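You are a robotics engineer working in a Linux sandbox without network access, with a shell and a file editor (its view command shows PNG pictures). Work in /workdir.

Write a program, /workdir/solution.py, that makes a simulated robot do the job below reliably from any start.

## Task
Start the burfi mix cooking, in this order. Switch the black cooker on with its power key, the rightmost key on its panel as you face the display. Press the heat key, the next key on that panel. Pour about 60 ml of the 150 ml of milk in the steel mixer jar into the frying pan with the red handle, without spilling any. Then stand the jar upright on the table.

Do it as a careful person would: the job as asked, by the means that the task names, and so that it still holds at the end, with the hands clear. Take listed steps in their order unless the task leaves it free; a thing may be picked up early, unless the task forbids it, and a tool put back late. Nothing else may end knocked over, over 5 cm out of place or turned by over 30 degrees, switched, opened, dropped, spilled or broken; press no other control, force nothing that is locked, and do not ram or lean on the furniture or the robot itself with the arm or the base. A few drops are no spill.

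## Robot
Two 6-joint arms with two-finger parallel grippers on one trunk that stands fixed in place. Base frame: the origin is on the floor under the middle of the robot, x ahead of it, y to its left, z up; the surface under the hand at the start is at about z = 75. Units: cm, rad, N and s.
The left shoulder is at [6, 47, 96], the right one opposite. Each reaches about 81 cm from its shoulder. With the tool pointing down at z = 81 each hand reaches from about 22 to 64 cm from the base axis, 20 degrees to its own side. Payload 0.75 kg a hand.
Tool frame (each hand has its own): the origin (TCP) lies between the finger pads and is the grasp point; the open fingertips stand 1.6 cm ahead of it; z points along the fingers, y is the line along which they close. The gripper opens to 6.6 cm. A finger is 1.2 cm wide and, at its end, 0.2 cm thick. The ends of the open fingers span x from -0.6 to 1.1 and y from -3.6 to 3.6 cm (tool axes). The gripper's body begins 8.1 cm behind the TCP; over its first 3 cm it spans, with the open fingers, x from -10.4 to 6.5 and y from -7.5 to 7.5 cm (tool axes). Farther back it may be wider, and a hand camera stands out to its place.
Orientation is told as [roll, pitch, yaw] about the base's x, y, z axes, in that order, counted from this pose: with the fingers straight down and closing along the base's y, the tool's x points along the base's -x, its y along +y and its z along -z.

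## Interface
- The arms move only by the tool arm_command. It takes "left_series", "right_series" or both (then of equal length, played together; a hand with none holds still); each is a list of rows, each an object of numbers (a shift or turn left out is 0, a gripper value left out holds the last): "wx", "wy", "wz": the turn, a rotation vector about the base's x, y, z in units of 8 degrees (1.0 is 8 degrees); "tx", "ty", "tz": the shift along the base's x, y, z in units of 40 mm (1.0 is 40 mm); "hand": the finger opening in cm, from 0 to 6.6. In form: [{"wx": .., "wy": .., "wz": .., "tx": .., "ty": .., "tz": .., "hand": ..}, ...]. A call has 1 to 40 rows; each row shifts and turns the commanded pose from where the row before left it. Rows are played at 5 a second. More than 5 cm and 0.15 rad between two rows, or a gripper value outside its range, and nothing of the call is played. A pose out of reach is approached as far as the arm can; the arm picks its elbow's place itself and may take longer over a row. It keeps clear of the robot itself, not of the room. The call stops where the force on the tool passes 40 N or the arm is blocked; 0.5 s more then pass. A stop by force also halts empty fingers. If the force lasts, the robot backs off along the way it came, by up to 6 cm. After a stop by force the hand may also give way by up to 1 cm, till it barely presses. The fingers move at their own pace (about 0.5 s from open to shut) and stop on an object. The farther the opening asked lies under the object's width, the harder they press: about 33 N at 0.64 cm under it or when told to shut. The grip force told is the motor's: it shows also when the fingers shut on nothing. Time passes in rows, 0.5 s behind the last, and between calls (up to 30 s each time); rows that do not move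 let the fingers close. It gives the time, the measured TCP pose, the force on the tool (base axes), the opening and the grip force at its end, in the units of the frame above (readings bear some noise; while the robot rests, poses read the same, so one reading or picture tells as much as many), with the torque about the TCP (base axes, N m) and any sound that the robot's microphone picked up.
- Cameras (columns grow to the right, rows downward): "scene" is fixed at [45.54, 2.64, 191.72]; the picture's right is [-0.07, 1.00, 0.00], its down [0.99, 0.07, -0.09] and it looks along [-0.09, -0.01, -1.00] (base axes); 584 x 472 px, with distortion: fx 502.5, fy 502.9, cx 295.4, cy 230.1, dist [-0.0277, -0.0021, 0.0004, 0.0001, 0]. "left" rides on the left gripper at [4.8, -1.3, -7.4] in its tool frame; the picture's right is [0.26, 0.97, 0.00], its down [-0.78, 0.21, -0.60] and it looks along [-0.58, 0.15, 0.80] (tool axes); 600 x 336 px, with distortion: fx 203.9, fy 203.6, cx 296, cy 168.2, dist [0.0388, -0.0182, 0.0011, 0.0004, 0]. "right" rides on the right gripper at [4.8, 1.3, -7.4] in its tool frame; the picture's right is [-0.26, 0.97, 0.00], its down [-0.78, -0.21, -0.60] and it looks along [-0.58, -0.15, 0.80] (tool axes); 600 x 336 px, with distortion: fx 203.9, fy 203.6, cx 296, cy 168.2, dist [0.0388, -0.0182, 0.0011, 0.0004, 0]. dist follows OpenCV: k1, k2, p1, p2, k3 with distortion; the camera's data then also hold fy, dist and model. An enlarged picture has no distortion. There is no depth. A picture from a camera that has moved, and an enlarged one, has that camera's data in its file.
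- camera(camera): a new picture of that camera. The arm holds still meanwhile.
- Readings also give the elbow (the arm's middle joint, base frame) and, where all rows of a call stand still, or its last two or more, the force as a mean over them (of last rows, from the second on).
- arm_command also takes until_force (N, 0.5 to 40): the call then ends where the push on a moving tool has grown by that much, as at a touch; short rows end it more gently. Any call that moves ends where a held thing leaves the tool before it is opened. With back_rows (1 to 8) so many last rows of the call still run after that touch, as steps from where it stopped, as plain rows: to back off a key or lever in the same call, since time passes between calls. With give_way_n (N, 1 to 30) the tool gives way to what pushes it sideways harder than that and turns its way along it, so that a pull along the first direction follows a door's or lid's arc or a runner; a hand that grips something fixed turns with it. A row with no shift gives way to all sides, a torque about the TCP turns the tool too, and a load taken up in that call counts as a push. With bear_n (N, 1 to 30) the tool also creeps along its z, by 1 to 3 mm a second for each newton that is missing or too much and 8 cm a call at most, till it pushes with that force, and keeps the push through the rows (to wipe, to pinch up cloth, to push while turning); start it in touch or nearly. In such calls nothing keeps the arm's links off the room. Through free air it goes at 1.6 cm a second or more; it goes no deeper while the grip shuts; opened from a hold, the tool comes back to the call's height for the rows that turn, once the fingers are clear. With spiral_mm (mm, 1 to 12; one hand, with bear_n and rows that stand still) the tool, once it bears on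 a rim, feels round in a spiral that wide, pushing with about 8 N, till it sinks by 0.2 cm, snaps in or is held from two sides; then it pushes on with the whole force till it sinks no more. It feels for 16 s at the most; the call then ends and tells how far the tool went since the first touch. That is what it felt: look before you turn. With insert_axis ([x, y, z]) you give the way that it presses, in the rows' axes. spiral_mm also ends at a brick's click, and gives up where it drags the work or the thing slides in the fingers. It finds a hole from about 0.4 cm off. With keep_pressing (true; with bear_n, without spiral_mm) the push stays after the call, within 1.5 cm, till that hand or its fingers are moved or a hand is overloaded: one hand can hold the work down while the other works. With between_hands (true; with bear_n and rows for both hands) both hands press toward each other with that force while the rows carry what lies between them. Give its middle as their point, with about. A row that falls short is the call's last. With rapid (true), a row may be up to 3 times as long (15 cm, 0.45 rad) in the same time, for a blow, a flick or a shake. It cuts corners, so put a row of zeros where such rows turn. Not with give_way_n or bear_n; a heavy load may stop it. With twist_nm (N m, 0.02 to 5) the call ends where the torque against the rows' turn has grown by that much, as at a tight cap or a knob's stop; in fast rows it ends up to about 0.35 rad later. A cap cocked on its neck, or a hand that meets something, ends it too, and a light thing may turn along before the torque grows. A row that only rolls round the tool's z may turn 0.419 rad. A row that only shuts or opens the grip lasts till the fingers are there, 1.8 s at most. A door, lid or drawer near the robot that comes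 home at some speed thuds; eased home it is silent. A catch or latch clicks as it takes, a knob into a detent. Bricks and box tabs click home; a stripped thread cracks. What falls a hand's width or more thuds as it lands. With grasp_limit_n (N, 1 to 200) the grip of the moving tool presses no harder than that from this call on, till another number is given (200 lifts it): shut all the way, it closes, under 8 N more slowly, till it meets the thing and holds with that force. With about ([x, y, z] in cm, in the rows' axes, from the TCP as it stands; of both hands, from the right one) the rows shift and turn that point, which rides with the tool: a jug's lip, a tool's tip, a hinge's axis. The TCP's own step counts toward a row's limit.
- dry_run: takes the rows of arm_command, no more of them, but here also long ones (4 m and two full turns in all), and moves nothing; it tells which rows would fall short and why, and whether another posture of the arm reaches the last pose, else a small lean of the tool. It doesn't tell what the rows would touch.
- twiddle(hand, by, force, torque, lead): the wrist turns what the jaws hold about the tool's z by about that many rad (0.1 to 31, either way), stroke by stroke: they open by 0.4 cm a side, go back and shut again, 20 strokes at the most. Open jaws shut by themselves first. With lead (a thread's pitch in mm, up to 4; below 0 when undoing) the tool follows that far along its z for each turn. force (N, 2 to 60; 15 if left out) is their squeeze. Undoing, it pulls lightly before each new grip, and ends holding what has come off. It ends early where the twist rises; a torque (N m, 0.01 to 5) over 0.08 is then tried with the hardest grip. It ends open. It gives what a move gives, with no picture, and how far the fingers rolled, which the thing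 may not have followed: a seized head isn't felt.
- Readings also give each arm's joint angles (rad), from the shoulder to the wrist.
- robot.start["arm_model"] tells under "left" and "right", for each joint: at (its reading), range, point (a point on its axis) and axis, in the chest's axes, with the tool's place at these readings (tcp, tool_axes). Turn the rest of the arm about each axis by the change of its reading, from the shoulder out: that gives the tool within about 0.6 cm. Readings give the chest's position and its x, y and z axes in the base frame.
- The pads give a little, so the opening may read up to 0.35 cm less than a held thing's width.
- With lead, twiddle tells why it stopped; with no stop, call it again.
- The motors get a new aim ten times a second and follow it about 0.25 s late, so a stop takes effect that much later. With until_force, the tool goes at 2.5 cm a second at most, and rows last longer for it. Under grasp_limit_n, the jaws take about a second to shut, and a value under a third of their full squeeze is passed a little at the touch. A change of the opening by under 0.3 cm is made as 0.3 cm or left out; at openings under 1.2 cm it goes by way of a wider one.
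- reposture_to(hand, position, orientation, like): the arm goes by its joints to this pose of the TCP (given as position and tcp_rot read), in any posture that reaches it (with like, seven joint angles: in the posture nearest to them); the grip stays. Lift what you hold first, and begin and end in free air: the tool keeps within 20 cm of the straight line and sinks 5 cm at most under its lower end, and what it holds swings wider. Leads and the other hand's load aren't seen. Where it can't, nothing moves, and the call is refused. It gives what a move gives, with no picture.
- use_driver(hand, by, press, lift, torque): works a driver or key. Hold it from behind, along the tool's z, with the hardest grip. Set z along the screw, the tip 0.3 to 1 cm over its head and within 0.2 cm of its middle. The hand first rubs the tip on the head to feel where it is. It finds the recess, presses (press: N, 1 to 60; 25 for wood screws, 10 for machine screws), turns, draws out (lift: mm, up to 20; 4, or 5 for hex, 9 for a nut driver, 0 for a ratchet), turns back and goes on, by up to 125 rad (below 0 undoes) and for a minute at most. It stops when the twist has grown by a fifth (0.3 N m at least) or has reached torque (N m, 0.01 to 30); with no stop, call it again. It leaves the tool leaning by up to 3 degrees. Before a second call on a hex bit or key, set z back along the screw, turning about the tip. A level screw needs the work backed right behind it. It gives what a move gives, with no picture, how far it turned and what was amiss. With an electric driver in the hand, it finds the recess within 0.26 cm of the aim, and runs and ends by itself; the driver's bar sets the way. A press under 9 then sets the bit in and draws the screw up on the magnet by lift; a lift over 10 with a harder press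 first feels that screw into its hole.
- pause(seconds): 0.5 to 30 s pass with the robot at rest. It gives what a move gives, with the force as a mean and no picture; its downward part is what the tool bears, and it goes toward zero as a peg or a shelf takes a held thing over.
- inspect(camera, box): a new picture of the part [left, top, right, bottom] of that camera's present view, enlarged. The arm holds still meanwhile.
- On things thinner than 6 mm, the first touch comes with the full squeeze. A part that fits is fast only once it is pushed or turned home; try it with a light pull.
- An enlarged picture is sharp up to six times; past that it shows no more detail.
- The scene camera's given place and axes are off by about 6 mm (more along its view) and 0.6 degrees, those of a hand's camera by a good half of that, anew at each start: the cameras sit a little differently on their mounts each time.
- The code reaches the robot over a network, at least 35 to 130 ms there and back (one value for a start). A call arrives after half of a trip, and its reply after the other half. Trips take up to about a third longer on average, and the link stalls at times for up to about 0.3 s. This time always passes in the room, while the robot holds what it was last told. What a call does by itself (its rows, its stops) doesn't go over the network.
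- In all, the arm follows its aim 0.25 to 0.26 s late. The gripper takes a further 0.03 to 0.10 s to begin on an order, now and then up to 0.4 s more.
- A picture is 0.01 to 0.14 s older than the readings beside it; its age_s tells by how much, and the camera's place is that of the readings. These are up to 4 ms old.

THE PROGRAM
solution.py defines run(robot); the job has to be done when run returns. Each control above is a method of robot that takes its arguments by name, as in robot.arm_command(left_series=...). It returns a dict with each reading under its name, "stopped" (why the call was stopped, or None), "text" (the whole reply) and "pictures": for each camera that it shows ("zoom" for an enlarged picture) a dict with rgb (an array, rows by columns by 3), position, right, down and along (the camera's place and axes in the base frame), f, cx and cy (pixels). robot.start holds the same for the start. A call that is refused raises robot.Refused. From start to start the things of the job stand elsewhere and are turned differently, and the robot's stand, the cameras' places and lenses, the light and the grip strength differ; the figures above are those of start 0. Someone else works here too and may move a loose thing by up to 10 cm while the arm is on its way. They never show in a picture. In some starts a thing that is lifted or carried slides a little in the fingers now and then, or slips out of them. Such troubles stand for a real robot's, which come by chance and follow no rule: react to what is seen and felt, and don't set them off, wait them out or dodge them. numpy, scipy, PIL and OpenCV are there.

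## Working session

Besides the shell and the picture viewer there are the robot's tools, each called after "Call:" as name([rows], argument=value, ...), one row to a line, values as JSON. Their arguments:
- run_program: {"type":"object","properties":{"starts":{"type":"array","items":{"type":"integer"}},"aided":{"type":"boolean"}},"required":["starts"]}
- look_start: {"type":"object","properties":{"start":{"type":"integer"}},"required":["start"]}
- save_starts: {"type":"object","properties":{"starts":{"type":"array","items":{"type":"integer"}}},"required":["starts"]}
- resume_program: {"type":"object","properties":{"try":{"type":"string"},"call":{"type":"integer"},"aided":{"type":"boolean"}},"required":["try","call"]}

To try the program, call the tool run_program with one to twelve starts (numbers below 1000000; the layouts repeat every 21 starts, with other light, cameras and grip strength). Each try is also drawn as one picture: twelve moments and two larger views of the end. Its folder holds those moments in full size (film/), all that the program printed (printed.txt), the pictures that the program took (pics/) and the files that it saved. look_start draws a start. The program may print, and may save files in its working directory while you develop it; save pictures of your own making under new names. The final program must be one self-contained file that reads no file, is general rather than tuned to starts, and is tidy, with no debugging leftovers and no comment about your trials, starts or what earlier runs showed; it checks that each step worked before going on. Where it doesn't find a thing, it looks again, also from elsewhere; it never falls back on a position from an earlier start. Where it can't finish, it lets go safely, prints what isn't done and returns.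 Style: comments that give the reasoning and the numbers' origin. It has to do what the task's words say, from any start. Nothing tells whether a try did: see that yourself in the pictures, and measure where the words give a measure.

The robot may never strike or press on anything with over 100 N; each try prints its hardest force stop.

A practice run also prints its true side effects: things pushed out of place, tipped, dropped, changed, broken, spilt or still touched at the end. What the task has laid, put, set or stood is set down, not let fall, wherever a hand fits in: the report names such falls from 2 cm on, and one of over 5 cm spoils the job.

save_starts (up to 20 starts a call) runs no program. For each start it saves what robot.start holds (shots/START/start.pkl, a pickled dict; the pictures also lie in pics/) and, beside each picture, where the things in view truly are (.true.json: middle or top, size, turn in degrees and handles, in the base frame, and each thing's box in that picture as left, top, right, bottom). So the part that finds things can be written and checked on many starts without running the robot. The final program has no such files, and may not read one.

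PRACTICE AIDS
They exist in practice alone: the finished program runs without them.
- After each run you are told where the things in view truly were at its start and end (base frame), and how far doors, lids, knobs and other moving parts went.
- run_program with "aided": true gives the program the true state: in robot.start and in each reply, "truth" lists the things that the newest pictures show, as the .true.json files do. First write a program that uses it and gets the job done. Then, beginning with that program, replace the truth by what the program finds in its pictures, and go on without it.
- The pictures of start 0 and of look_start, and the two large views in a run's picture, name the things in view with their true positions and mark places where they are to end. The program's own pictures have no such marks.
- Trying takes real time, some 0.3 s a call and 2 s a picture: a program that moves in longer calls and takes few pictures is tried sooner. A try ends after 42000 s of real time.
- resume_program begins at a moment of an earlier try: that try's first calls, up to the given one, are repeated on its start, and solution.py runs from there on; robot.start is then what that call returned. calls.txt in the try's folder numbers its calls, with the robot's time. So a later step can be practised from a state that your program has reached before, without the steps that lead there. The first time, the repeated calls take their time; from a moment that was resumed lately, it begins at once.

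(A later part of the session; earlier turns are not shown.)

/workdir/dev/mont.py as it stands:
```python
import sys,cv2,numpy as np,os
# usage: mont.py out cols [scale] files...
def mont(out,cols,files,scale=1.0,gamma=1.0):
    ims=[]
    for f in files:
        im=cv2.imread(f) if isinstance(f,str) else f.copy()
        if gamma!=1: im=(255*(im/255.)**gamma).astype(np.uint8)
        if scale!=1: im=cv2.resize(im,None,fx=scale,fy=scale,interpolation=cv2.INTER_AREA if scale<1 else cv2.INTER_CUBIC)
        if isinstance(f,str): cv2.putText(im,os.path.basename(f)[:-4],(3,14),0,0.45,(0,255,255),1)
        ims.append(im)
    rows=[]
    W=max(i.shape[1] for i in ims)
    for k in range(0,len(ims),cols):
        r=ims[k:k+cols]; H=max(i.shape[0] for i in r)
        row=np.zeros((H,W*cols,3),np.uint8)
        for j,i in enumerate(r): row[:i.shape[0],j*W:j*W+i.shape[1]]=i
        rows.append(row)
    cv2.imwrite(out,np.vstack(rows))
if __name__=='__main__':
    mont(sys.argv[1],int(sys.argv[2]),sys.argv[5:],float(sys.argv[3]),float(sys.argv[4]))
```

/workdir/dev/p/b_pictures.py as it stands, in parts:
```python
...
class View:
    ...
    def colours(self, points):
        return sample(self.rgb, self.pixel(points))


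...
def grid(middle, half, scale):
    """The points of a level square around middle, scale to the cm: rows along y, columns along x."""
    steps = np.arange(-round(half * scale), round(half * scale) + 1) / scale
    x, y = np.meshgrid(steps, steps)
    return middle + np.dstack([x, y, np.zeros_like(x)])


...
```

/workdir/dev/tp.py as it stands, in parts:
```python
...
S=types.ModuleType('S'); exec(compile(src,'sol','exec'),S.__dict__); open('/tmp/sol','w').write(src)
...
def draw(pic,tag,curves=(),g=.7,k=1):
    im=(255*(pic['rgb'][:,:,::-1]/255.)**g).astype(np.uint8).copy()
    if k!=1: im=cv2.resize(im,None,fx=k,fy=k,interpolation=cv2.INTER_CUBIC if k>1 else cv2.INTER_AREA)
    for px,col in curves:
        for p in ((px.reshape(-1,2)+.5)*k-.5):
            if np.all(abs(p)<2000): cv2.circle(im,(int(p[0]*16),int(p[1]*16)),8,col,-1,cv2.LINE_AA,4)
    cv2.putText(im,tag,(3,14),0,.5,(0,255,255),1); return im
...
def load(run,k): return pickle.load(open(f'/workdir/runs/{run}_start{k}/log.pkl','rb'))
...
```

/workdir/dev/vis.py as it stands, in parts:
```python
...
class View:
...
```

Call:
run_program(starts=[5,26,10,1,13,34,21,6,8,17,9,11], aided=true)

```text
start 5: the program ran to its end; ended at 92 s after 87 calls; force stops 0; side effects: mixer jar tipped; mixer jar is still touched; picture: runs/019_start5/film.png
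truly, at the start (base frame, cm): power key middle [31.5, -12.5, 81.1], slid to -0.0 (shut 0.0, open 0.0); heat key middle [31.5, -10.2, 81.1], slid to -0.0 (shut 0.0, open 0.0); mixer jar middle [24.9, 26.8, 80.1], turned 10.0 degrees; frying pan middle [51.5, 1.5, 85.4], turned -48.0 degrees; minus key middle [31.4, 12.5, 81.1], slid to -0.0 (shut 0.0, open 0.0); plus key middle [31.4, 10.2, 81.1], slid to -0.0 (shut 0.0, open 0.0); induction cooker middle [48.2, 0.0, 78.1], turned 90.0 degrees; checked towel middle [30.5, -29.2, 75.4], its own corners [[36.2, -39.8, 75.1], [36.0, -17.4, 75.1], [24.1, -19.0, 76.3], [24.4, -40.9, 75.7]], 34% lying open; ghee lump middle [46.2, -22.2, 76.3]; flowered plate middle [48.7, -24.1, 76.0], turned 90.0 degrees; white plate middle [54.9, 30.5, 76.0], turned 90.0 degrees; polythene sheet middle [52.3, -21.7, 76.4], its own corners [[58.5, -25.9, 77.1], [51.3, -14.4, 77.6], [51.4, -15.7, 77.7], [56.8, -25.8, 79.7]], 44% lying open; wooden paddle middle [38.2, 46.3, 75.5], turned 90.0 degrees; mixer jar lid middle [27.8, 47.5, 76.9], turned 90.0 degrees
truly, at the end (base frame, cm): power key middle [31.5, -12.5, 81.1], slid to -0.0 (shut 0.0, open 0.0); heat key middle [31.5, -10.2, 81.1], slid to -0.0 (shut 0.0, open 0.0); mixer jar middle [47.2, -0.7, 97.6], turned 132.0 degrees; frying pan middle [51.5, 1.5, 85.4], turned -48.0 degrees; table top top [63.0, 0.0, 75.0], turned 90.0 degrees; grinding rotor middle [46.9, -1.5, 96.8], turned to -0.0 degrees (shut 0.0, open 360.0); induction cooker middle [48.2, 0.0, 78.1], turned 90.0 degrees; plus key middle [31.4, 10.2, 81.1], slid to -0.0 (shut 0.0, open 0.0); minus key middle [31.4, 12.5, 81.1], slid to -0.0 (shut 0.0, open 0.0); steel tumbler middle [30.5, -51.0, 80.0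], turned 90.0 degrees; ghee jar lid middle [29.5, -61.5, 84.4], turned -110.0 degrees; checked towel middle [30.5, -29.2, 75.4], its own corners [[36.2, -39.8, 75.1], [36.0, -17.4, 75.1], [24.1, -19.0, 76.3], [24.4, -40.9, 75.7]], 34% lying open; ghee jar middle [29.5, -61.5, 79.9], turned -110.0 degrees; ghee lump middle [46.2, -22.2, 76.3]; polythene sheet middle [52.3, -21.7, 76.4], its own corners [[58.5, -25.9, 77.1], [51.3, -14.4, 77.6], [51.4, -15.7, 77.7], [56.8, -25.8, 79.7]], 44% lying open; flowered plate middle [48.7, -24.1, 76.0], turned 90.0 degrees
truly, parts that move: power key slides from 0 (shut) to 0 (open) mm: -0 at the start, -0 to -0 on the way, -0 at the end; heat key slides from 0 (shut) to 0 (open) mm: -0 at the start, -0 to -0 on the way, -0 at the end; minus key slides from 0 (shut) to 0 (open) mm: -0 at the start, -0 to -0 on the way, -0 at the end; plus key slides from 0 (shut) to 0 (open) mm: -0 at the start, -0 to -0 on the way, -0 at the end; speed knob turns from 0 (shut) to 120 (open) degrees: 0 at the start, 0 to 0 on the way, 0 at the end; grinding rotor turns from 0 (shut) to 360 (open) degrees: -0 at the start, -0 to -0 on the way, -0 at the end
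F g26 22.0 T 22 | 35.0/36.8 q0.99 35.1/35.7 q0.91 35.3/33.1 q0.94 T 35
peak 58.4 est 58.6 T 58 at 3.3

start 26: the program ran to its end; ended at 91 s after 87 calls; force stops 0; side effects: mixer jar tipped; spilled 6 ml or g; spilled 6 ml, and the words allow no drop; mixer jar is still touched; something was spilt; picture: runs/019_start26/film.png
truly, at the start (base frame, cm): power key middle [31.5, -12.5, 81.1], slid to -0.0 (shut 0.0, open 0.0); heat key middle [31.5, -10.2, 81.1], slid to -0.0 (shut 0.0, open 0.0); mixer jar middle [24.9, 26.8, 80.1], turned 10.0 degrees; frying pan middle [51.5, 1.5, 85.4], turned -48.0 degrees; minus key middle [31.4, 12.5, 81.1], slid to -0.0 (shut 0.0, open 0.0); plus key middle [31.4, 10.2, 81.1], slid to -0.0 (shut 0.0, open 0.0); induction cooker middle [48.2, 0.0, 78.1], turned 90.0 degrees; checked towel middle [30.5, -29.2, 75.4], its own corners [[36.2, -39.8, 75.1], [36.0, -17.4, 75.1], [24.1, -19.0, 76.3], [24.4, -40.9, 75.7]], 34% lying open; ghee lump middle [46.2, -22.2, 76.3]; flowered plate middle [48.7, -24.1, 76.0], turned 90.0 degrees; polythene sheet middle [52.3, -21.7, 76.4], its own corners [[58.5, -25.9, 77.1], [51.3, -14.4, 77.6], [51.4, -15.7, 77.7], [56.8, -25.8, 79.7]], 44% lying open; white plate middle [54.9, 30.5, 76.0], turned 90.0 degrees; wooden paddle middle [38.2, 46.3, 75.5], turned 90.0 degrees; mixer jar lid middle [27.8, 47.5, 76.9], turned 90.0 degrees
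truly, at the end (base frame, cm): power key middle [31.5, -12.5, 81.1], slid to -0.0 (shut 0.0, open 0.0); heat key middle [31.5, -10.2, 81.1], slid to -0.0 (shut 0.0, open 0.0); mixer jar middle [47.4, -0.2, 97.6], turned 131.0 degrees; frying pan middle [51.5, 1.5, 85.4], turned -48.0 degrees; grinding rotor middle [47.1, -1.0, 96.8], turned to 0.0 degrees (shut 0.0, open 360.0); induction cooker middle [48.2, 0.0, 78.1], turned 90.0 degrees; plus key middle [31.4, 10.2, 81.1], slid to -0.0 (shut 0.0, open 0.0); minus key middle [31.4, 12.5, 81.1], slid to -0.0 (shut 0.0, open 0.0); steel tumbler middle [30.5, -51.0, 80.0], turned 90.0 degrees; ghee jar lid middle [29.5, -61.5, 84.4], turned -110.0 degrees; checked towel middle [30.5, -29.2, 75.4], its own corners [[36.2, -39.8, 75.1], [36.0, -17.4, 75.1], [24.1, -19.0, 76.3], [24.4, -40.9, 75.7]], 34% lying open; ghee jar middle [29.5, -61.5, 79.9], turned -110.0 degrees; ghee lump middle [46.2, -22.2, 76.3]; polythene sheet middle [52.3, -21.7, 76.4], its own corners [[58.5, -25.9, 77.0], [51.3, -14.4, 77.7], [51.6, -15.7, 77.9], [56.8, -25.9, 79.6]], 44% lying open; flowered plate middle [48.7, -24.1, 76.0], turned 90.0 degrees; cardamom jar lid middle [31.0, -71.5, 83.2], turned -120.0 degrees
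truly, parts that move: power key slides from 0 (shut) to 0 (open) mm: -0 at the start, -0 to -0 on the way, -0 at the end; heat key slides from 0 (shut) to 0 (open) mm: -0 at the start, -0 to -0 on the way, -0 at the end; minus key slides from 0 (shut) to 0 (open) mm: -0 at the start, -0 to -0 on the way, -0 at the end; plus key slides from 0 (shut) to 0 (open) mm: -0 at the start, -0 to -0 on the way, -0 at the end; speed knob turns from 0 (shut) to 120 (open) degrees: 0 at the start, 0 to 0 on the way, 0 at the end; grinding rotor turns from 0 (shut) to 360 (open) degrees: 0 at the start, 0 to 0 on the way, 0 at the end
F g26 21.0 T 21 | 36.2/34.4 q0.98 36.1/33.7 q1.06 36.3/34.0 q1.03 T 36
peak 58.3 est 58.1 T 58 at 3.0

start 10: the program ran to its end; ended at 96 s after 87 calls; force stops 0; side effects: mixer jar tipped; spilled 8 ml or g; spilled 8 ml, and the words allow no drop; mixer jar is still touched; something was spilt; picture: runs/019_start10/film.png
truly, at the start (base frame, cm): power key middle [31.5, -7.5, 81.1], slid to -0.0 (shut 0.0, open 0.0); heat key middle [31.5, -5.2, 81.1], slid to -0.0 (shut 0.0, open 0.0); mixer jar middle [28.6, 38.3, 80.1], turned 92.0 degrees; frying pan middle [47.6, 10.6, 85.4], turned 174.0 degrees; plus key middle [31.5, 15.2, 81.1], slid to -0.0 (shut 0.0, open 0.0); minus key middle [31.5, 17.5, 81.1], slid to -0.0 (shut 0.0, open 0.0); induction cooker middle [48.2, 5.0, 78.1], turned 90.0 degrees; checked towel middle [30.5, -24.2, 75.4], its own corners [[36.2, -34.8, 75.1], [35.9, -12.4, 75.1], [24.0, -14.0, 76.3], [24.4, -35.9, 75.7]], 34% lying open; ghee lump middle [46.2, -17.2, 76.3]; flowered plate middle [48.7, -19.1, 76.0], turned 90.0 degrees; polythene sheet middle [52.3, -16.7, 76.4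], its own corners [[58.5, -20.9, 77.1], [51.3, -9.4, 77.6], [51.4, -10.7, 77.7], [56.8, -20.8, 79.7]], 44% lying open; wooden paddle middle [38.2, 51.2, 75.5], turned 90.0 degrees; white plate middle [54.9, 35.5, 76.0], turned 90.0 degrees; mixer jar lid middle [27.8, 52.5, 76.9], turned 90.0 degrees
truly, at the end (base frame, cm): power key middle [31.4, -7.5, 81.1], slid to -0.0 (shut 0.0, open 0.0); heat key middle [31.5, -5.2, 81.1], slid to -0.0 (shut 0.0, open 0.0); mixer jar middle [52.9, 4.9, 97.6], turned -162.0 degrees; frying pan middle [47.6, 10.6, 85.4], turned 174.0 degrees; grinding rotor middle [52.7, 4.1, 96.8], turned to 0.1 degrees (shut 0.0, open 360.0); induction cooker middle [48.2, 5.0, 78.1], turned 90.0 degrees; ghee jar lid middle [29.5, -56.5, 84.4], turned -110.0 degrees; steel tumbler middle [30.5, -46.0, 80.0], turned 90.0 degrees; plus key middle [31.5, 15.2, 81.1], slid to -0.0 (shut 0.0, open 0.0); minus key middle [31.5, 17.5, 81.1], slid to -0.0 (shut 0.0, open 0.0); ghee jar middle [29.5, -56.5, 79.9], turned -110.0 degrees; cardamom jar lid middle [31.0, -66.5, 83.2], turned -120.0 degrees; polythene sheet middle [52.3, -16.7, 76.4], its own corners [[58.5, -20.9, 77.1], [51.3, -9.4, 77.6], [51.4, -10.7, 77.7], [56.8, -20.8, 79.7]], 44% lying open; ghee lump middle [46.2, -17.2, 76.3]; checked towel middle [30.5, -24.2, 75.4], its own corners [[36.2, -34.8, 75.1], [35.9, -12.4, 75.1], [24.0, -14.0, 76.3], [24.4, -35.9, 75.7]], 34% lying open; flowered plate middle [48.7, -19.1, 76.0], turned 90.0 degrees
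truly, parts that move: power key slides from 0 (shut) to 0 (open) mm: -0 at the start, -0 to -0 on the way, -0 at the end; heat key slides from 0 (shut) to 0 (open) mm: -0 at the start, -0 to -0 on the way, -0 at the end; plus key slides from 0 (shut) to 0 (open) mm: -0 at the start, -0 to -0 on the way, -0 at the end; minus key slides from 0 (shut) to 0 (open) mm: -0 at the start, -0 to -0 on the way, -0 at the end; speed knob turns from 0 (shut) to 120 (open) degrees: 0 at the start, 0 to 0 on the way, 0 at the end; grinding rotor turns from 0 (shut) to 360 (open) degrees: 0 at the start, 0 to 0.1 on the way, 0.1 at the end
F g26 23.2 T 23 | 34.2/34.7 q0.94 34.2/34.7 q1.01 34.1/34.4 q0.98 T 34
peak 58.3 est 58.1 T 59 at 3.3

start 1: the program ran to its end; ended at 101 s after 87 calls; force stops 0; side effects: mixer jar tipped; mixer jar is still touched; picture: runs/019_start1/film.png
truly, at the start (base frame, cm): power key middle [31.4, -12.5, 81.1], slid to -0.0 (shut 0.0, open 0.0); heat key middle [31.4, -10.2, 81.1], slid to -0.0 (shut 0.0, open 0.0); mixer jar middle [24.8, 26.7, 80.1], turned 72.0 degrees; frying pan middle [44.5, -1.3, 85.4], turned -72.0 degrees; minus key middle [31.4, 12.5, 81.1], slid to -0.0 (shut 0.0, open 0.0); plus key middle [31.4, 10.2, 81.1], slid to -0.0 (shut 0.0, open 0.0); induction cooker middle [48.2, 0.0, 78.1], turned 90.0 degrees; checked towel middle [30.5, -29.2, 75.4], its own corners [[36.2, -39.8, 75.1], [35.9, -17.4, 75.1], [24.0, -19.0, 76.3], [24.4, -40.9, 75.7]], 34% lying open; ghee lump middle [46.2, -22.2, 76.3]; flowered plate middle [48.7, -24.1, 76.0], turned 90.0 degrees; polythene sheet middle [52.3, -21.7, 76.4], its own corners [[58.5, -25.9, 77.1], [51.3, -14.4, 77.6], [51.4, -15.7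, 77.7], [56.8, -25.8, 79.7]], 44% lying open; white plate middle [54.9, 30.5, 76.0], turned 90.0 degrees; wooden paddle middle [38.2, 46.2, 75.5], turned 90.0 degrees; mixer jar lid middle [27.8, 47.5, 76.9], turned 90.0 degrees
truly, at the end (base frame, cm): power key middle [31.5, -12.5, 81.1], slid to -0.0 (shut 0.0, open 0.0); heat key middle [31.5, -10.2, 81.1], slid to -0.0 (shut 0.0, open 0.0); mixer jar middle [41.8, -4.5, 99.3], turned 166.0 degrees; frying pan middle [44.5, -1.3, 85.4], turned -72.0 degrees; grinding rotor middle [41.6, -5.2, 98.5], turned to -1.4 degrees (shut 0.0, open 360.0); plus key middle [31.5, 10.2, 81.1], slid to -0.0 (shut 0.0, open 0.0); induction cooker middle [48.2, 0.0, 78.1], turned 90.0 degrees; steel tumbler middle [30.5, -51.0, 80.0], turned 90.0 degrees; ghee jar lid middle [29.5, -61.5, 84.4], turned -110.0 degrees; checked towel middle [30.5, -29.2, 75.4], its own corners [[36.2, -39.8, 75.1], [35.9, -17.4, 75.1], [24.0, -19.0, 76.3], [24.4, -40.9, 75.7]], 34% lying open; ghee jar middle [29.5, -61.5, 79.9], turned -110.0 degrees; ghee lump middle [46.2, -22.2, 76.3]; polythene sheet middle [52.3, -21.7, 76.4], its own corners [[58.5, -25.9, 77.1], [51.3, -14.4, 77.6], [51.4, -15.7, 77.7], [56.8, -25.8, 79.7]], 44% lying open; flowered plate middle [48.7, -24.1, 76.0], turned 90.0 degrees; cardamom jar lid middle [31.0, -71.5, 83.2], turned -120.0 degrees; peanut bowl middle [49.0, -45.5, 77.1], turned 90.0 degrees
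truly, parts that move: power key slides from 0 (shut) to 0 (open) mm: -0 at the start, -0 to -0 on the way, -0 at the end; heat key slides from 0 (shut) to 0 (open) mm: -0 at the start, -0 to -0 on the way, -0 at the end; minus key slides from 0 (shut) to 0 (open) mm: -0 at the start, -0 to -0 on the way, -0 at the end; plus key slides from 0 (shut) to 0 (open) mm: -0 at the start, -0 to -0 on the way, -0 at the end; speed knob turns from 0 (shut) to 120 (open) degrees: 0 at the start, 0 to 0 on the way, 0 at the end; grinding rotor turns from 0 (shut) to 360 (open) degrees: -1.5 at the start, -1.5 to -1.4 on the way, -1.4 at the end
F g26 23.5 T 24 | 34.4/31.9 q1.03 34.4/31.8 q0.92 34.5/32.7 q1.04 T 35
peak 58.4 est 57.4 T 58 at 3.6

start 13: the program ran to its end; ended at 97 s after 89 calls; force stops 0; side effects: mixer jar tipped; mixer jar is still touched; picture: runs/019_start13/film.png
truly, at the start (base frame, cm): power key middle [31.5, -12.5, 81.1], slid to -0.0 (shut 0.0, open 0.0); heat key middle [31.5, -10.2, 81.1], slid to -0.0 (shut 0.0, open 0.0); mixer jar middle [26.9, 25.6, 80.1], turned 86.0 degrees; frying pan middle [54.2, 1.5, 85.4], turned -116.0 degrees; minus key middle [31.5, 12.5, 81.1], slid to -0.0 (shut 0.0, open 0.0); plus key middle [31.5, 10.2, 81.1], slid to -0.0 (shut 0.0, open 0.0); induction cooker middle [48.2, 0.0, 78.1], turned 90.0 degrees; checked towel middle [30.5, -29.2, 75.4], its own corners [[36.2, -39.8, 75.1], [35.9, -17.4, 75.1], [24.0, -19.0, 76.3], [24.4, -40.9, 75.7]], 34% lying open; ghee lump middle [46.2, -22.2, 76.3]; flowered plate middle [48.7, -24.1, 76.0], turned 90.0 degrees; polythene sheet middle [52.3, -21.7, 76.4], its own corners [[58.5, -25.9, 77.1], [51.3, -14.4, 77.6], [51.4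, -15.7, 77.7], [56.8, -25.8, 79.7]], 44% lying open; white plate middle [54.9, 30.5, 76.0], turned 90.0 degrees; wooden paddle middle [38.2, 46.2, 75.5], turned 90.0 degrees; mixer jar lid middle [27.8, 47.5, 76.9], turned 90.0 degrees
truly, at the end (base frame, cm): power key middle [31.5, -12.5, 81.1], slid to -0.0 (shut 0.0, open 0.0); heat key middle [31.5, -10.2, 81.1], slid to -0.0 (shut 0.0, open 0.0); mixer jar middle [55.3, 0.4, 98.9], turned -168.0 degrees; frying pan middle [54.2, 1.5, 85.4], turned -116.0 degrees; grinding rotor middle [55.2, -0.5, 98.1], turned to 0.1 degrees (shut 0.0, open 360.0); induction cooker middle [48.2, 0.0, 78.1], turned 90.0 degrees; steel tumbler middle [30.5, -51.0, 80.0], turned 90.0 degrees; ghee jar lid middle [29.5, -61.5, 84.4], turned -110.0 degrees; plus key middle [31.5, 10.2, 81.1], slid to -0.0 (shut 0.0, open 0.0); minus key middle [31.5, 12.5, 81.1], slid to -0.0 (shut 0.0, open 0.0); checked towel middle [30.5, -29.2, 75.4], its own corners [[36.2, -39.8, 75.1], [35.9, -17.4, 75.1], [24.0, -19.0, 76.3], [24.4, -40.9, 75.7]], 34% lying open; ghee jar middle [29.5, -61.5, 79.9], turned -110.0 degrees; polythene sheet middle [52.3, -21.7, 76.4], its own corners [[58.5, -25.9, 77.1], [51.3, -14.4, 77.6], [51.4, -15.7, 77.7], [56.8, -25.8, 79.7]], 44% lying open; ghee lump middle [46.2, -22.2, 76.3]; flowered plate middle [48.7, -24.1, 76.0], turned 90.0 degrees; cardamom jar lid middle [31.0, -71.5, 83.2], turned -120.0 degrees
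truly, parts that move: power key slides from 0 (shut) to 0 (open) mm: -0 at the start, -0 to -0 on the way, -0 at the end; heat key slides from 0 (shut) to 0 (open) mm: -0 at the start, -0 to -0 on the way, -0 at the end; minus key slides from 0 (shut) to 0 (open) mm: -0 at the start, -0 to -0 on the way, -0 at the end; plus key slides from 0 (shut) to 0 (open) mm: -0 at the start, -0 to -0 on the way, -0 at the end; speed knob turns from 0 (shut) to 120 (open) degrees: 0 at the start, 0 to 0 on the way, 0 at the end; grinding rotor turns from 0 (shut) to 360 (open) degrees: 0 at the start, 0 to 0.1 on the way, 0.1 at the end
N g26 25.0 T 25 | 32.7/31.4 q1.24 32.7/34.7 q1.03 32.7/31.2 q1.13 T 33
peak 56.8 est 57.0 T 58 at 6.9

start 34: the program ran to its end; ended at 102 s after 85 calls; force stops 0; side effects: mixer jar tipped; spilled 132 ml or g; spilled 132 ml, and the words allow no drop; something was spilt; picture: runs/019_start34/film.png
truly, at the start (base frame, cm): power key middle [31.5, -12.5, 81.1], slid to -0.0 (shut 0.0, open 0.0); heat key middle [31.5, -10.2, 81.1], slid to -0.0 (shut 0.0, open 0.0); mixer jar middle [26.9, 25.6, 80.1], turned 86.0 degrees; frying pan middle [54.2, 1.5, 85.4], turned -116.0 degrees; minus key middle [31.5, 12.5, 81.1], slid to -0.0 (shut 0.0, open 0.0); plus key middle [31.5, 10.2, 81.1], slid to -0.0 (shut 0.0, open 0.0); induction cooker middle [48.2, 0.0, 78.1], turned 90.0 degrees; checked towel middle [30.5, -29.2, 75.4], its own corners [[36.2, -39.8, 75.1], [35.9, -17.4, 75.1], [24.0, -19.0, 76.3], [24.4, -40.9, 75.7]], 34% lying open; ghee lump middle [46.2, -22.2, 76.3]; white plate middle [54.9, 30.5, 76.0], turned 90.0 degrees; flowered plate middle [48.7, -24.1, 76.0], turned 90.0 degrees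; wooden paddle middle [38.2, 46.2, 75.5], turned 90.0 degrees; polythene sheet middle [52.3, -21.7, 76.4], its own corners [[58.5, -25.9, 77.1], [51.3, -14.4, 77.6], [51.4, -15.7, 77.7], [56.8, -25.8, 79.7]], 44% lying open; mixer jar lid middle [27.8, 47.5, 76.9], turned 90.0 degrees
truly, at the end (base frame, cm): power key middle [31.4, -12.5, 81.1], slid to -0.0 (shut 0.0, open 0.0); heat key middle [31.4, -10.2, 81.1], slid to -0.0 (shut 0.0, open 0.0); mixer jar middle [32.0, 43.1, 79.6], turned 118.0 degrees; frying pan middle [54.2, 1.5, 85.4], turned -116.0 degrees; speed knob middle [28.4, 57.7, 80.0], turned to 0.0 degrees (shut 0.0, open 120.0); mixer grinder middle [33.4, 66.3, 81.6], turned -30.0 degrees; steel tumbler middle [30.5, -51.0, 80.0], turned 90.0 degrees; ghee jar lid middle [29.5, -61.5, 84.4], turned -110.0 degrees; mixer jar lid middle [26.0, 49.2, 76.9], turned 96.0 degrees; checked towel middle [30.5, -29.2, 75.4], its own corners [[36.2, -39.8, 75.1], [35.9, -17.4, 75.1], [24.0, -19.0, 76.3], [24.4, -40.9, 75.7]], 34% lying open; ghee jar middle [29.5, -61.5, 79.9], turned -110.0 degrees; wooden paddle middle [38.7, 46.3, 75.5], turned 89.0 degrees; burfi portion middle [46.8, 49.9, 77.1]; cardamom jar lid middle [31.0, -71.5, 83.2], turned -120.0 degrees; peanut bowl middle [49.0, -45.5, 77.1], turned 90.0 degrees; burfi portion middle [52.3, 55.7, 77.2]
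truly, parts that move: power key slides from 0 (shut) to 0 (open) mm: -0 at the start, -0 to -0 on the way, -0 at the end; heat key slides from 0 (shut) to 0 (open) mm: -0 at the start, -0 to -0 on the way, -0 at the end; minus key slides from 0 (shut) to 0 (open) mm: -0 at the start, -0 to -0 on the way, -0 at the end; plus key slides from 0 (shut) to 0 (open) mm: -0 at the start, -0 to -0 on the way, -0 at the end; speed knob turns from 0 (shut) to 120 (open) degrees: 0 at the start, 0 to 0 on the way, 0 at the end
!! 50 take stopped in row 13 (left hand): the held thing left the tool; the commanded pose is now the measured one
The jar slipped out of the fingers; milk may have been spilled.
!! 78 locate reach
!! 79 locate reach
Stopped, because the left arm can't go on: out of reach. Not done: pouring the milk and standing the jar.

start 21: the program ran to its end; ended at 100 s after 89 calls; force stops 1, the hardest at 40 N; side effects: mixer jar tipped; mixer jar is still touched; picture: runs/019_start21/film.png
truly, at the start (base frame, cm): power key middle [31.5, -17.5, 81.1], slid to -0.0 (shut 0.0, open 0.0); heat key middle [31.5, -15.2, 81.1], slid to -0.0 (shut 0.0, open 0.0); mixer jar middle [27.9, 24.8, 80.1], turned 78.0 degrees; frying pan middle [52.8, -3.2, 85.4], turned 41.0 degrees; minus key middle [31.5, 7.5, 81.1], slid to -0.0 (shut 0.0, open 0.0); plus key middle [31.5, 5.2, 81.1], slid to -0.0 (shut 0.0, open 0.0); induction cooker middle [48.2, -5.0, 78.1], turned 90.0 degrees; checked towel middle [30.5, -34.2, 75.4], its own corners [[36.2, -44.8, 75.1], [35.9, -22.4, 75.1], [24.0, -24.0, 76.3], [24.4, -45.9, 75.7]], 34% lying open; ghee lump middle [46.2, -27.2, 76.3]; flowered plate middle [48.7, -29.1, 76.0], turned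 90.0 degrees; polythene sheet middle [52.3, -26.7, 76.4], its own corners [[58.5, -30.9, 77.1], [51.3, -19.4, 77.6], [51.4, -20.7, 77.7], [56.8, -30.8, 79.7]], 44% lying open
truly, at the end (base frame, cm): power key middle [31.5, -17.5, 81.1], slid to -0.0 (shut 0.0, open 0.0); heat key middle [31.5, -15.2, 81.1], slid to -0.0 (shut 0.0, open 0.0); mixer jar middle [43.0, -8.5, 92.1], turned 178.0 degrees; frying pan middle [52.8, -3.2, 85.4], turned 41.0 degrees; grinding rotor middle [42.6, -9.1, 91.3], turned to 0.1 degrees (shut 0.0, open 360.0); induction cooker middle [48.2, -5.0, 78.1], turned 90.0 degrees; plus key middle [31.5, 5.2, 81.1], slid to -0.0 (shut 0.0, open 0.0); minus key middle [31.5, 7.5, 81.1], slid to -0.0 (shut 0.0, open 0.0); ghee lump middle [46.2, -27.2, 76.3]; steel tumbler middle [30.5, -56.0, 80.0], turned 90.0 degrees; polythene sheet middle [52.3, -26.8, 76.4], its own corners [[58.5, -30.9, 77.0], [51.3, -19.4, 77.7], [51.5, -20.7, 77.8], [56.8, -30.9, 79.6]], 44% lying open; checked towel middle [30.5, -34.2, 75.4], its own corners [[36.2, -44.8, 75.1], [35.9, -22.4, 75.1], [24.0, -24.0, 76.3], [24.4, -45.9, 75.7]], 34% lying open; flowered plate middle [48.7, -29.1, 76.0], turned 90.0 degrees; ghee jar lid middle [29.5, -66.5, 84.4], turned -110.0 degrees; ghee jar middle [29.5, -66.5, 79.9], turned -110.0 degrees; peanut bowl middle [49.0, -50.5, 77.1], turned 90.0 degrees
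truly, parts that move: power key slides from 0 (shut) to 0 (open) mm: -0 at the start, -0 to -0 on the way, -0 at the end; heat key slides from 0 (shut) to 0 (open) mm: -0 at the start, -0 to -0 on the way, -0 at the end; minus key slides from 0 (shut) to 0 (open) mm: -0 at the start, -0 to -0 on the way, -0 at the end; plus key slides from 0 (shut) to 0 (open) mm: -0 at the start, -0 to -0 on the way, -0 at the end; speed knob turns from 0 (shut) to 120 (open) degrees: 0 at the start, 0 to 0 on the way, 0 at the end; grinding rotor turns from 0 (shut) to 360 (open) degrees: 0.2 at the start, 0.1 to 0.2 on the way, 0.1 at the end
N g26 23.8 T 24 | 33.2/31.6 q0.95 33.2/31.9 q1.05 33.2/31.9 q1.05 T 34
peak 56.3 est 56.4 T 56 at 6.6
!! 69 pour stopped in row 7 (left hand): the force on the tool passed its limit at 40 N (the readings are from after the stop); the commanded pose is now the measured one

start 6: the program ran to its end; ended at 103 s after 91 calls; force stops 0; side effects: mixer jar tipped; mixer jar is still touched; picture: runs/019_start6/film.png
truly, at the start (base frame, cm): power key middle [31.5, -7.5, 81.1], slid to -0.0 (shut 0.0, open 0.0); heat key middle [31.5, -5.2, 81.1], slid to -0.0 (shut 0.0, open 0.0); mixer jar middle [29.4, 28.2, 80.1], turned -8.0 degrees; frying pan middle [54.1, 0.9, 85.4], turned -12.0 degrees; plus key middle [31.4, 15.2, 81.1], slid to -0.0 (shut 0.0, open 0.0); minus key middle [31.4, 17.5, 81.1], slid to -0.0 (shut 0.0, open 0.0); induction cooker middle [48.2, 5.0, 78.1], turned 90.0 degrees; checked towel middle [30.5, -24.2, 75.4], its own corners [[36.2, -34.8, 75.1], [35.9, -12.4, 75.1], [24.1, -14.0, 76.3], [24.4, -35.9, 75.7]], 34% lying open; ghee lump middle [46.2, -17.2, 76.3]; flowered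 plate middle [48.7, -19.1, 76.0], turned 90.0 degrees; polythene sheet middle [52.3, -16.7, 76.4], its own corners [[58.5, -20.9, 77.1], [51.3, -9.4, 77.6], [51.4, -10.7, 77.7], [56.8, -20.8, 79.7]], 44% lying open; white plate middle [54.9, 35.5, 76.0], turned 90.0 degrees
truly, at the end (base frame, cm): power key middle [31.5, -7.5, 81.1], slid to -0.0 (shut 0.0, open 0.0); heat key middle [31.5, -5.2, 81.1], slid to -0.0 (shut 0.0, open 0.0); mixer jar middle [47.9, -3.3, 99.1], turned 108.0 degrees; frying pan middle [54.1, 0.9, 85.4], turned -12.0 degrees; grinding rotor middle [47.7, -4.1, 98.4], turned to -0.0 degrees (shut 0.0, open 360.0); induction cooker middle [48.2, 5.0, 78.1], turned 90.0 degrees; ghee jar lid middle [29.5, -56.5, 84.4], turned -110.0 degrees; steel tumbler middle [30.5, -46.0, 80.0], turned 90.0 degrees; ghee lump middle [46.2, -17.2, 76.3]; ghee jar middle [29.5, -56.5, 79.9], turned -110.0 degrees; polythene sheet middle [52.3, -16.7, 76.4], its own corners [[58.5, -20.9, 77.1], [51.3, -9.4, 77.6], [51.4, -10.7, 77.7], [56.8, -20.8, 79.7]], 44% lying open; flowered plate middle [48.7, -19.1, 76.0], turned 90.0 degrees; cardamom jar lid middle [31.0, -66.5, 83.2], turned -120.0 degrees; checked towel middle [30.5, -24.2, 75.4], its own corners [[36.2, -34.8, 75.1], [35.9, -12.4, 75.1], [24.1, -14.0, 76.3], [24.4, -35.9, 75.7]], 34% lying open; cardamom jar middle [31.0, -66.5, 79.3], turned -120.0 degrees; peanut bowl middle [49.0, -40.5, 77.1], turned 90.0 degrees
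truly, parts that move: power key slides from 0 (shut) to 0 (open) mm: -0 at the start, -0 to -0 on the way, -0 at the end; heat key slides from 0 (shut) to 0 (open) mm: -0 at the start, -0 to -0 on the way, -0 at the end; plus key slides from 0 (shut) to 0 (open) mm: -0 at the start, -0 to -0 on the way, -0 at the end; minus key slides from 0 (shut) to 0 (open) mm: -0 at the start, -0 to -0 on the way, -0 at the end; speed knob turns from 0 (shut) to 120 (open) degrees: 0 at the start, 0 to 0 on the way, 0 at the end; grinding rotor turns from 0 (shut) to 360 (open) degrees: 0.1 at the start, 0 to 0.1 on the way, -0 at the end
N g26 24.5 T 28 | 33.4/33.8 q1.03 33.9/34.1 q1.02 33.6/32.7 q0.99 T 37
peak 56.4 est 56.2 T 59 at 6.6

start 8: the program ran to its end; ended at 109 s after 89 calls; force stops 0; side effects: mixer jar tipped; mixer jar is still touched; picture: runs/019_start8/film.png
truly, at the start (base frame, cm): power key middle [36.5, -12.5, 81.1], slid to -0.0 (shut 0.0, open 0.0); heat key middle [36.5, -10.2, 81.1], slid to -0.0 (shut 0.0, open 0.0); mixer jar middle [41.1, 26.2, 80.1], turned 35.0 degrees; frying pan middle [54.6, -1.9, 85.4], turned -111.0 degrees; minus key middle [36.4, 12.5, 81.1], slid to -0.0 (shut 0.0, open 0.0); plus key middle [36.4, 10.2, 81.1], slid to -0.0 (shut 0.0, open 0.0); checked towel middle [35.5, -29.2, 75.4], its own corners [[41.2, -39.8, 75.1], [41.0, -17.4, 75.1], [29.1, -19.0, 76.3], [29.4, -40.9, 75.7]], 34% lying open; induction cooker middle [53.2, 0.0, 78.1], turned 90.0 degrees; ghee lump middle [51.2, -22.2, 76.3]; flowered plate middle [53.7, -24.1, 76.0], turned 90.0 degrees; polythene sheet middle [57.3, -21.7, 76.4], its own corners [[63.5, -25.9, 77.1], [56.3, -14.4, 77.6], [56.4, -15.7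, 77.7], [61.8, -25.8, 79.7]], 44% lying open
truly, at the end (base frame, cm): power key middle [36.5, -12.5, 81.1], slid to -0.0 (shut 0.0, open 0.0); heat key middle [36.5, -10.2, 81.1], slid to -0.0 (shut 0.0, open 0.0); mixer jar middle [53.6, -0.5, 96.4], turned 155.0 degrees; frying pan middle [54.6, -1.9, 85.4], turned -111.0 degrees; grinding rotor middle [53.5, -1.2, 95.6], turned to -0.1 degrees (shut 0.0, open 360.0); induction cooker middle [53.2, 0.0, 78.1], turned 90.0 degrees; plus key middle [36.4, 10.2, 81.1], slid to -0.0 (shut 0.0, open 0.0); minus key middle [36.4, 12.5, 81.1], slid to -0.0 (shut 0.0, open 0.0); steel tumbler middle [35.5, -51.0, 80.0], turned 90.0 degrees; ghee jar lid middle [34.5, -61.5, 84.4], turned -110.0 degrees; ghee lump middle [51.2, -22.2, 76.3]; polythene sheet middle [57.3, -21.7, 76.4], its own corners [[63.5, -25.9, 77.1], [56.3, -14.4, 77.6], [56.4, -15.7, 77.7], [61.8, -25.8, 79.7]], 44% lying open; checked towel middle [35.5, -29.2, 75.4], its own corners [[41.2, -39.8, 75.1], [41.0, -17.4, 75.1], [29.1, -19.0, 76.3], [29.4, -40.9, 75.7]], 34% lying open; ghee jar middle [34.5, -61.5, 79.9], turned -110.0 degrees; flowered plate middle [53.7, -24.1, 76.0], turned 90.0 degrees; cardamom jar lid middle [36.0, -71.5, 83.2], turned -120.0 degrees
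truly, parts that move: power key slides from 0 (shut) to 0 (open) mm: -0 at the start, -0 to -0 on the way, -0 at the end; heat key slides from 0 (shut) to 0 (open) mm: -0 at the start, -0 to -0 on the way, -0 at the end; minus key slides from 0 (shut) to 0 (open) mm: -0 at the start, -0 to -0 on the way, -0 at the end; plus key slides from 0 (shut) to 0 (open) mm: -0 at the start, -0 to -0 on the way, -0 at the end; speed knob turns from 0 (shut) to 120 (open) degrees: 0 at the start, 0 to 0 on the way, 0 at the end; grinding rotor turns from 0 (shut) to 360 (open) degrees: -0 at the start, -0.1 to -0 on the way, -0.1 at the end
S g26 21.7 T 22 | 36.1/39.9 q1.20 36.2/39.6 q1.13 36.2/33.5 q1.01 T 36
peak 55.5 est 55.0 T 55 at 10.3

start 17: the program ran to its end; ended at 100 s after 89 calls; force stops 0; side effects: mixer jar tipped; mixer jar is still touched; picture: runs/019_start17/film.png
truly, at the start (base frame, cm): power key middle [31.5, -17.5, 81.1], slid to -0.0 (shut 0.0, open 0.0); heat key middle [31.5, -15.2, 81.1], slid to -0.0 (shut 0.0, open 0.0); mixer jar middle [33.7, 18.6, 80.1], turned -28.0 degrees; frying pan middle [42.2, -5.4, 85.4], turned -68.0 degrees; induction cooker middle [48.2, -5.0, 78.1], turned 90.0 degrees; checked towel middle [30.5, -34.2, 75.4], its own corners [[36.2, -44.8, 75.1], [36.0, -22.4, 75.1], [24.1, -24.0, 76.3], [24.4, -45.9, 75.7]], 34% lying open; ghee lump middle [46.2, -27.2, 76.3]; flowered plate middle [48.7, -29.1, 76.0], turned 90.0 degrees; polythene sheet middle [52.3, -26.7, 76.4], its own corners [[58.5, -30.9, 77.1], [51.3, -19.4, 77.6], [51.4, -20.7, 77.7], [56.8, -30.8, 79.7]], 44% lying open
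truly, at the end (base frame, cm): power key middle [31.5, -17.5, 81.1], slid to -0.0 (shut 0.0, open 0.0); heat key middle [31.5, -15.2, 81.1], slid to -0.0 (shut 0.0, open 0.0); mixer jar middle [37.0, -5.1, 98.3], turned 49.0 degrees; frying pan middle [42.2, -5.4, 85.4], turned -68.0 degrees; grinding rotor middle [36.8, -5.8, 97.6], turned to -0.4 degrees (shut 0.0, open 360.0); induction cooker middle [48.2, -5.0, 78.1], turned 90.0 degrees; steel tumbler middle [30.5, -56.0, 80.0], turned 90.0 degrees; checked towel middle [30.5, -34.2, 75.4], its own corners [[36.2, -44.8, 75.1], [36.0, -22.4, 75.1], [24.1, -24.0, 76.3], [24.4, -45.9, 75.7]], 34% lying open; ghee jar lid middle [29.5, -66.5, 84.4], turned -110.0 degrees; ghee jar middle [29.5, -66.5, 79.9], turned -110.0 degrees; ghee lump middle [46.2, -27.2, 76.3]; peanut bowl middle [49.0, -50.5, 77.1], turned 90.0 degrees; flowered plate middle [48.7, -29.1, 76.0], turned 90.0 degrees; polythene sheet middle [52.3, -26.7, 76.4], its own corners [[58.5, -30.9, 77.1], [51.3, -19.4, 77.6], [51.4, -20.7, 77.7], [56.8, -30.8, 79.7]], 44% lying open; cardamom jar lid middle [31.0, -76.5, 83.2], turned -120.0 degrees; jaggery bowl middle [48.0, -63.5, 76.9], turned 90.0 degrees
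truly, parts that move: power key slides from 0 (shut) to 0 (open) mm: -0 at the start, -0 to -0 on the way, -0 at the end; heat key slides from 0 (shut) to 0 (open) mm: -0 at the start, -0 to -0 on the way, -0 at the end; speed knob turns from 0 (shut) to 120 (open) degrees: 0 at the start, 0 to 0 on the way, 0 at the end; minus key slides from 0 (shut) to 0 (open) mm: -0 at the start, -0 to -0 on the way, -0 at the end; plus key slides from 0 (shut) to 0 (open) mm: -0 at the start, -0 to -0 on the way, -0 at the end; grinding rotor turns from 0 (shut) to 360 (open) degrees: -0.3 at the start, -0.5 to -0.3 on the way, -0.4 at the end
S g26 25.8 T 26 | 30.4/29.4 q1.04 30.5/29.1 q0.93 30.5/29.6 q1.02 T 31
peak 56.8 est 56.9 T 58 at 10.7

start 9: the program ran to its end; ended at 100 s after 89 calls; force stops 0; side effects: mixer jar tipped; spilled 1 ml, and the words allow no drop; mixer jar is still touched; picture: runs/019_start9/film.png
truly, at the start (base frame, cm): power key middle [31.4, -7.5, 81.1], slid to -0.0 (shut 0.0, open 0.0); heat key middle [31.4, -5.2, 81.1], slid to -0.0 (shut 0.0, open 0.0); mixer jar middle [26.5, 38.1, 80.1], turned -37.0 degrees; frying pan middle [41.1, 7.3, 85.4], turned -105.0 degrees; minus key middle [31.4, 17.5, 81.1], slid to -0.0 (shut 0.0, open 0.0); induction cooker middle [48.2, 5.0, 78.1], turned 90.0 degrees; ghee lump middle [46.2, -17.2, 76.3]; checked towel middle [30.5, -24.2, 75.4], its own corners [[36.2, -34.8, 75.1], [35.9, -12.4, 75.1], [24.0, -14.0, 76.3], [24.4, -35.9, 75.7]], 34% lying open; flowered plate middle [48.7, -19.1, 76.0], turned 90.0 degrees; polythene sheet middle [52.3, -16.7, 76.4], its own corners [[58.5, -20.9, 77.1], [51.3, -9.4, 77.6], [51.4, -10.7, 77.7], [56.8, -20.8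, 79.7]], 44% lying open; wooden paddle middle [38.2, 51.2, 75.5], turned 90.0 degrees; mixer jar lid middle [27.8, 52.5, 76.9], turned 90.0 degrees; white plate middle [54.9, 35.5, 76.0], turned 90.0 degrees
truly, at the end (base frame, cm): power key middle [31.5, -7.5, 81.1], slid to -0.0 (shut 0.0, open 0.0); heat key middle [31.5, -5.2, 81.1], slid to -0.0 (shut 0.0, open 0.0); mixer jar middle [40.1, 8.0, 99.1], turned 75.0 degrees; frying pan middle [41.1, 7.3, 85.4], turned -105.0 degrees; table top top [63.0, 5.0, 75.0], turned 90.0 degrees; grinding rotor middle [39.9, 7.2, 98.3], turned to -0.0 degrees (shut 0.0, open 360.0); plus key middle [31.5, 15.2, 81.1], slid to -0.0 (shut 0.0, open 0.0); minus key middle [31.5, 17.5, 81.1], slid to -0.0 (shut 0.0, open 0.0); ghee jar lid middle [29.5, -56.5, 84.4], turned -110.0 degrees; steel tumbler middle [30.5, -46.0, 80.0], turned 90.0 degrees; induction cooker middle [48.2, 5.0, 78.1], turned 90.0 degrees; ghee jar middle [29.5, -56.5, 79.9], turned -110.0 degrees; cardamom jar lid middle [31.0, -66.5, 83.2], turned -120.0 degrees; checked towel middle [30.5, -24.2, 75.4], its own corners [[36.2, -34.8, 75.1], [35.9, -12.4, 75.1], [24.0, -14.0, 76.3], [24.4, -35.9, 75.7]], 34% lying open; cardamom jar middle [31.0, -66.5, 79.3], turned -120.0 degrees; peanut bowl middle [49.0, -40.5, 77.1], turned 90.0 degrees
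truly, parts that move: power key slides from 0 (shut) to 0 (open) mm: -0 at the start, -0 to -0 on the way, -0 at the end; heat key slides from 0 (shut) to 0 (open) mm: -0 at the start, -0 to -0 on the way, -0 at the end; minus key slides from 0 (shut) to 0 (open) mm: -0 at the start, -0 to -0 on the way, -0 at the end; speed knob turns from 0 (shut) to 120 (open) degrees: 0 at the start, 0 to 0 on the way, 0 at the end; plus key slides from 0 (shut) to 0 (open) mm: -0 at the start, -0 to -0 on the way, -0 at the end; grinding rotor turns from 0 (shut) to 360 (open) degrees: 0.2 at the start, 0 to 0.2 on the way, -0 at the end
S g26 24.0 T 24 | 33.1/30.7 q1.09 33.1/30.9 q1.11 33.1/31.8 q0.97 T 33
peak 56.6 est 56.8 T 56 at 10.5

start 11: the program ran to its end; ended at 105 s after 89 calls; force stops 0; side effects: mixer jar tipped; mixer jar is still touched; picture: runs/019_start11/film.png
truly, at the start (base frame, cm): power key middle [31.5, -17.5, 81.1], slid to -0.0 (shut 0.0, open 0.0); heat key middle [31.5, -15.2, 81.1], slid to -0.0 (shut 0.0, open 0.0); mixer jar middle [27.9, 18.5, 80.1], turned 127.0 degrees; frying pan middle [53.1, -1.5, 85.4], turned -87.0 degrees; minus key middle [31.5, 7.5, 81.1], slid to -0.0 (shut 0.0, open 0.0); plus key middle [31.5, 5.2, 81.1], slid to -0.0 (shut 0.0, open 0.0); induction cooker middle [48.2, -5.0, 78.1], turned 90.0 degrees; checked towel middle [30.5, -34.2, 75.4], its own corners [[36.2, -44.8, 75.1], [35.9, -22.4, 75.1], [24.0, -24.0, 76.3], [24.4, -45.9, 75.7]], 34% lying open; ghee lump middle [46.2, -27.2, 76.3]; flowered plate middle [48.7, -29.1, 76.0], turned 90.0 degrees; polythene sheet middle [52.3, -26.7, 76.4], its own corners [[58.5, -30.9, 77.1], [51.3, -19.4, 77.6], [51.4, -20.7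, 77.7], [56.8, -30.8, 79.7]], 44% lying open; wooden paddle middle [38.2, 41.2, 75.5], turned 90.0 degrees; white plate middle [54.9, 25.5, 76.0], turned 90.0 degrees; mixer jar lid middle [27.8, 42.5, 76.9], turned 90.0 degrees
truly, at the end (base frame, cm): power key middle [31.5, -17.5, 81.1], slid to -0.0 (shut 0.0, open 0.0); heat key middle [31.5, -15.2, 81.1], slid to -0.0 (shut 0.0, open 0.0); mixer jar middle [50.8, -2.0, 99.2], turned -127.0 degrees; frying pan middle [53.1, -1.5, 85.4], turned -87.0 degrees; grinding rotor middle [50.7, -2.8, 98.4], turned to -0.0 degrees (shut 0.0, open 360.0); induction cooker middle [48.2, -5.0, 78.1], turned 90.0 degrees; plus key middle [31.5, 5.2, 81.1], slid to -0.0 (shut 0.0, open 0.0); minus key middle [31.5, 7.5, 81.1], slid to -0.0 (shut 0.0, open 0.0); steel tumbler middle [30.5, -56.0, 80.0], turned 90.0 degrees; checked towel middle [30.5, -34.2, 75.4], its own corners [[36.2, -44.8, 75.1], [35.9, -22.4, 75.1], [24.0, -24.0, 76.3], [24.4, -45.9, 75.7]], 34% lying open; ghee jar lid middle [29.5, -66.5, 84.4], turned -110.0 degrees; ghee jar middle [29.5, -66.5, 79.9], turned -110.0 degrees; ghee lump middle [46.2, -27.2, 76.3]; polythene sheet middle [52.3, -26.7, 76.4], its own corners [[58.5, -30.9, 77.1], [51.3, -19.4, 77.6], [51.4, -20.7, 77.7], [56.8, -30.8, 79.7]], 44% lying open; peanut bowl middle [49.0, -50.5, 77.1], turned 90.0 degrees; white plate middle [54.9, 25.5, 76.0], turned 90.0 degrees
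truly, parts that move: power key slides from 0 (shut) to 0 (open) mm: -0 at the start, -0 to -0 on the way, -0 at the end; heat key slides from 0 (shut) to 0 (open) mm: -0 at the start, -0 to -0 on the way, -0 at the end; minus key slides from 0 (shut) to 0 (open) mm: -0 at the start, -0 to -0 on the way, -0 at the end; plus key slides from 0 (shut) to 0 (open) mm: -0 at the start, -0 to -0 on the way, -0 at the end; speed knob turns from 0 (shut) to 120 (open) degrees: 0 at the start, 0 to 0 on the way, 0 at the end; grinding rotor turns from 0 (shut) to 360 (open) degrees: 0 at the start, 0 to 0 on the way, -0 at the end
S g26 24.3 T 24 | 33.3/30.9 q1.13 33.2/31.0 q1.18 33.2/31.0 q1.18 T 33
peak 56.7 est 57.0 T 56 at 10.9
```

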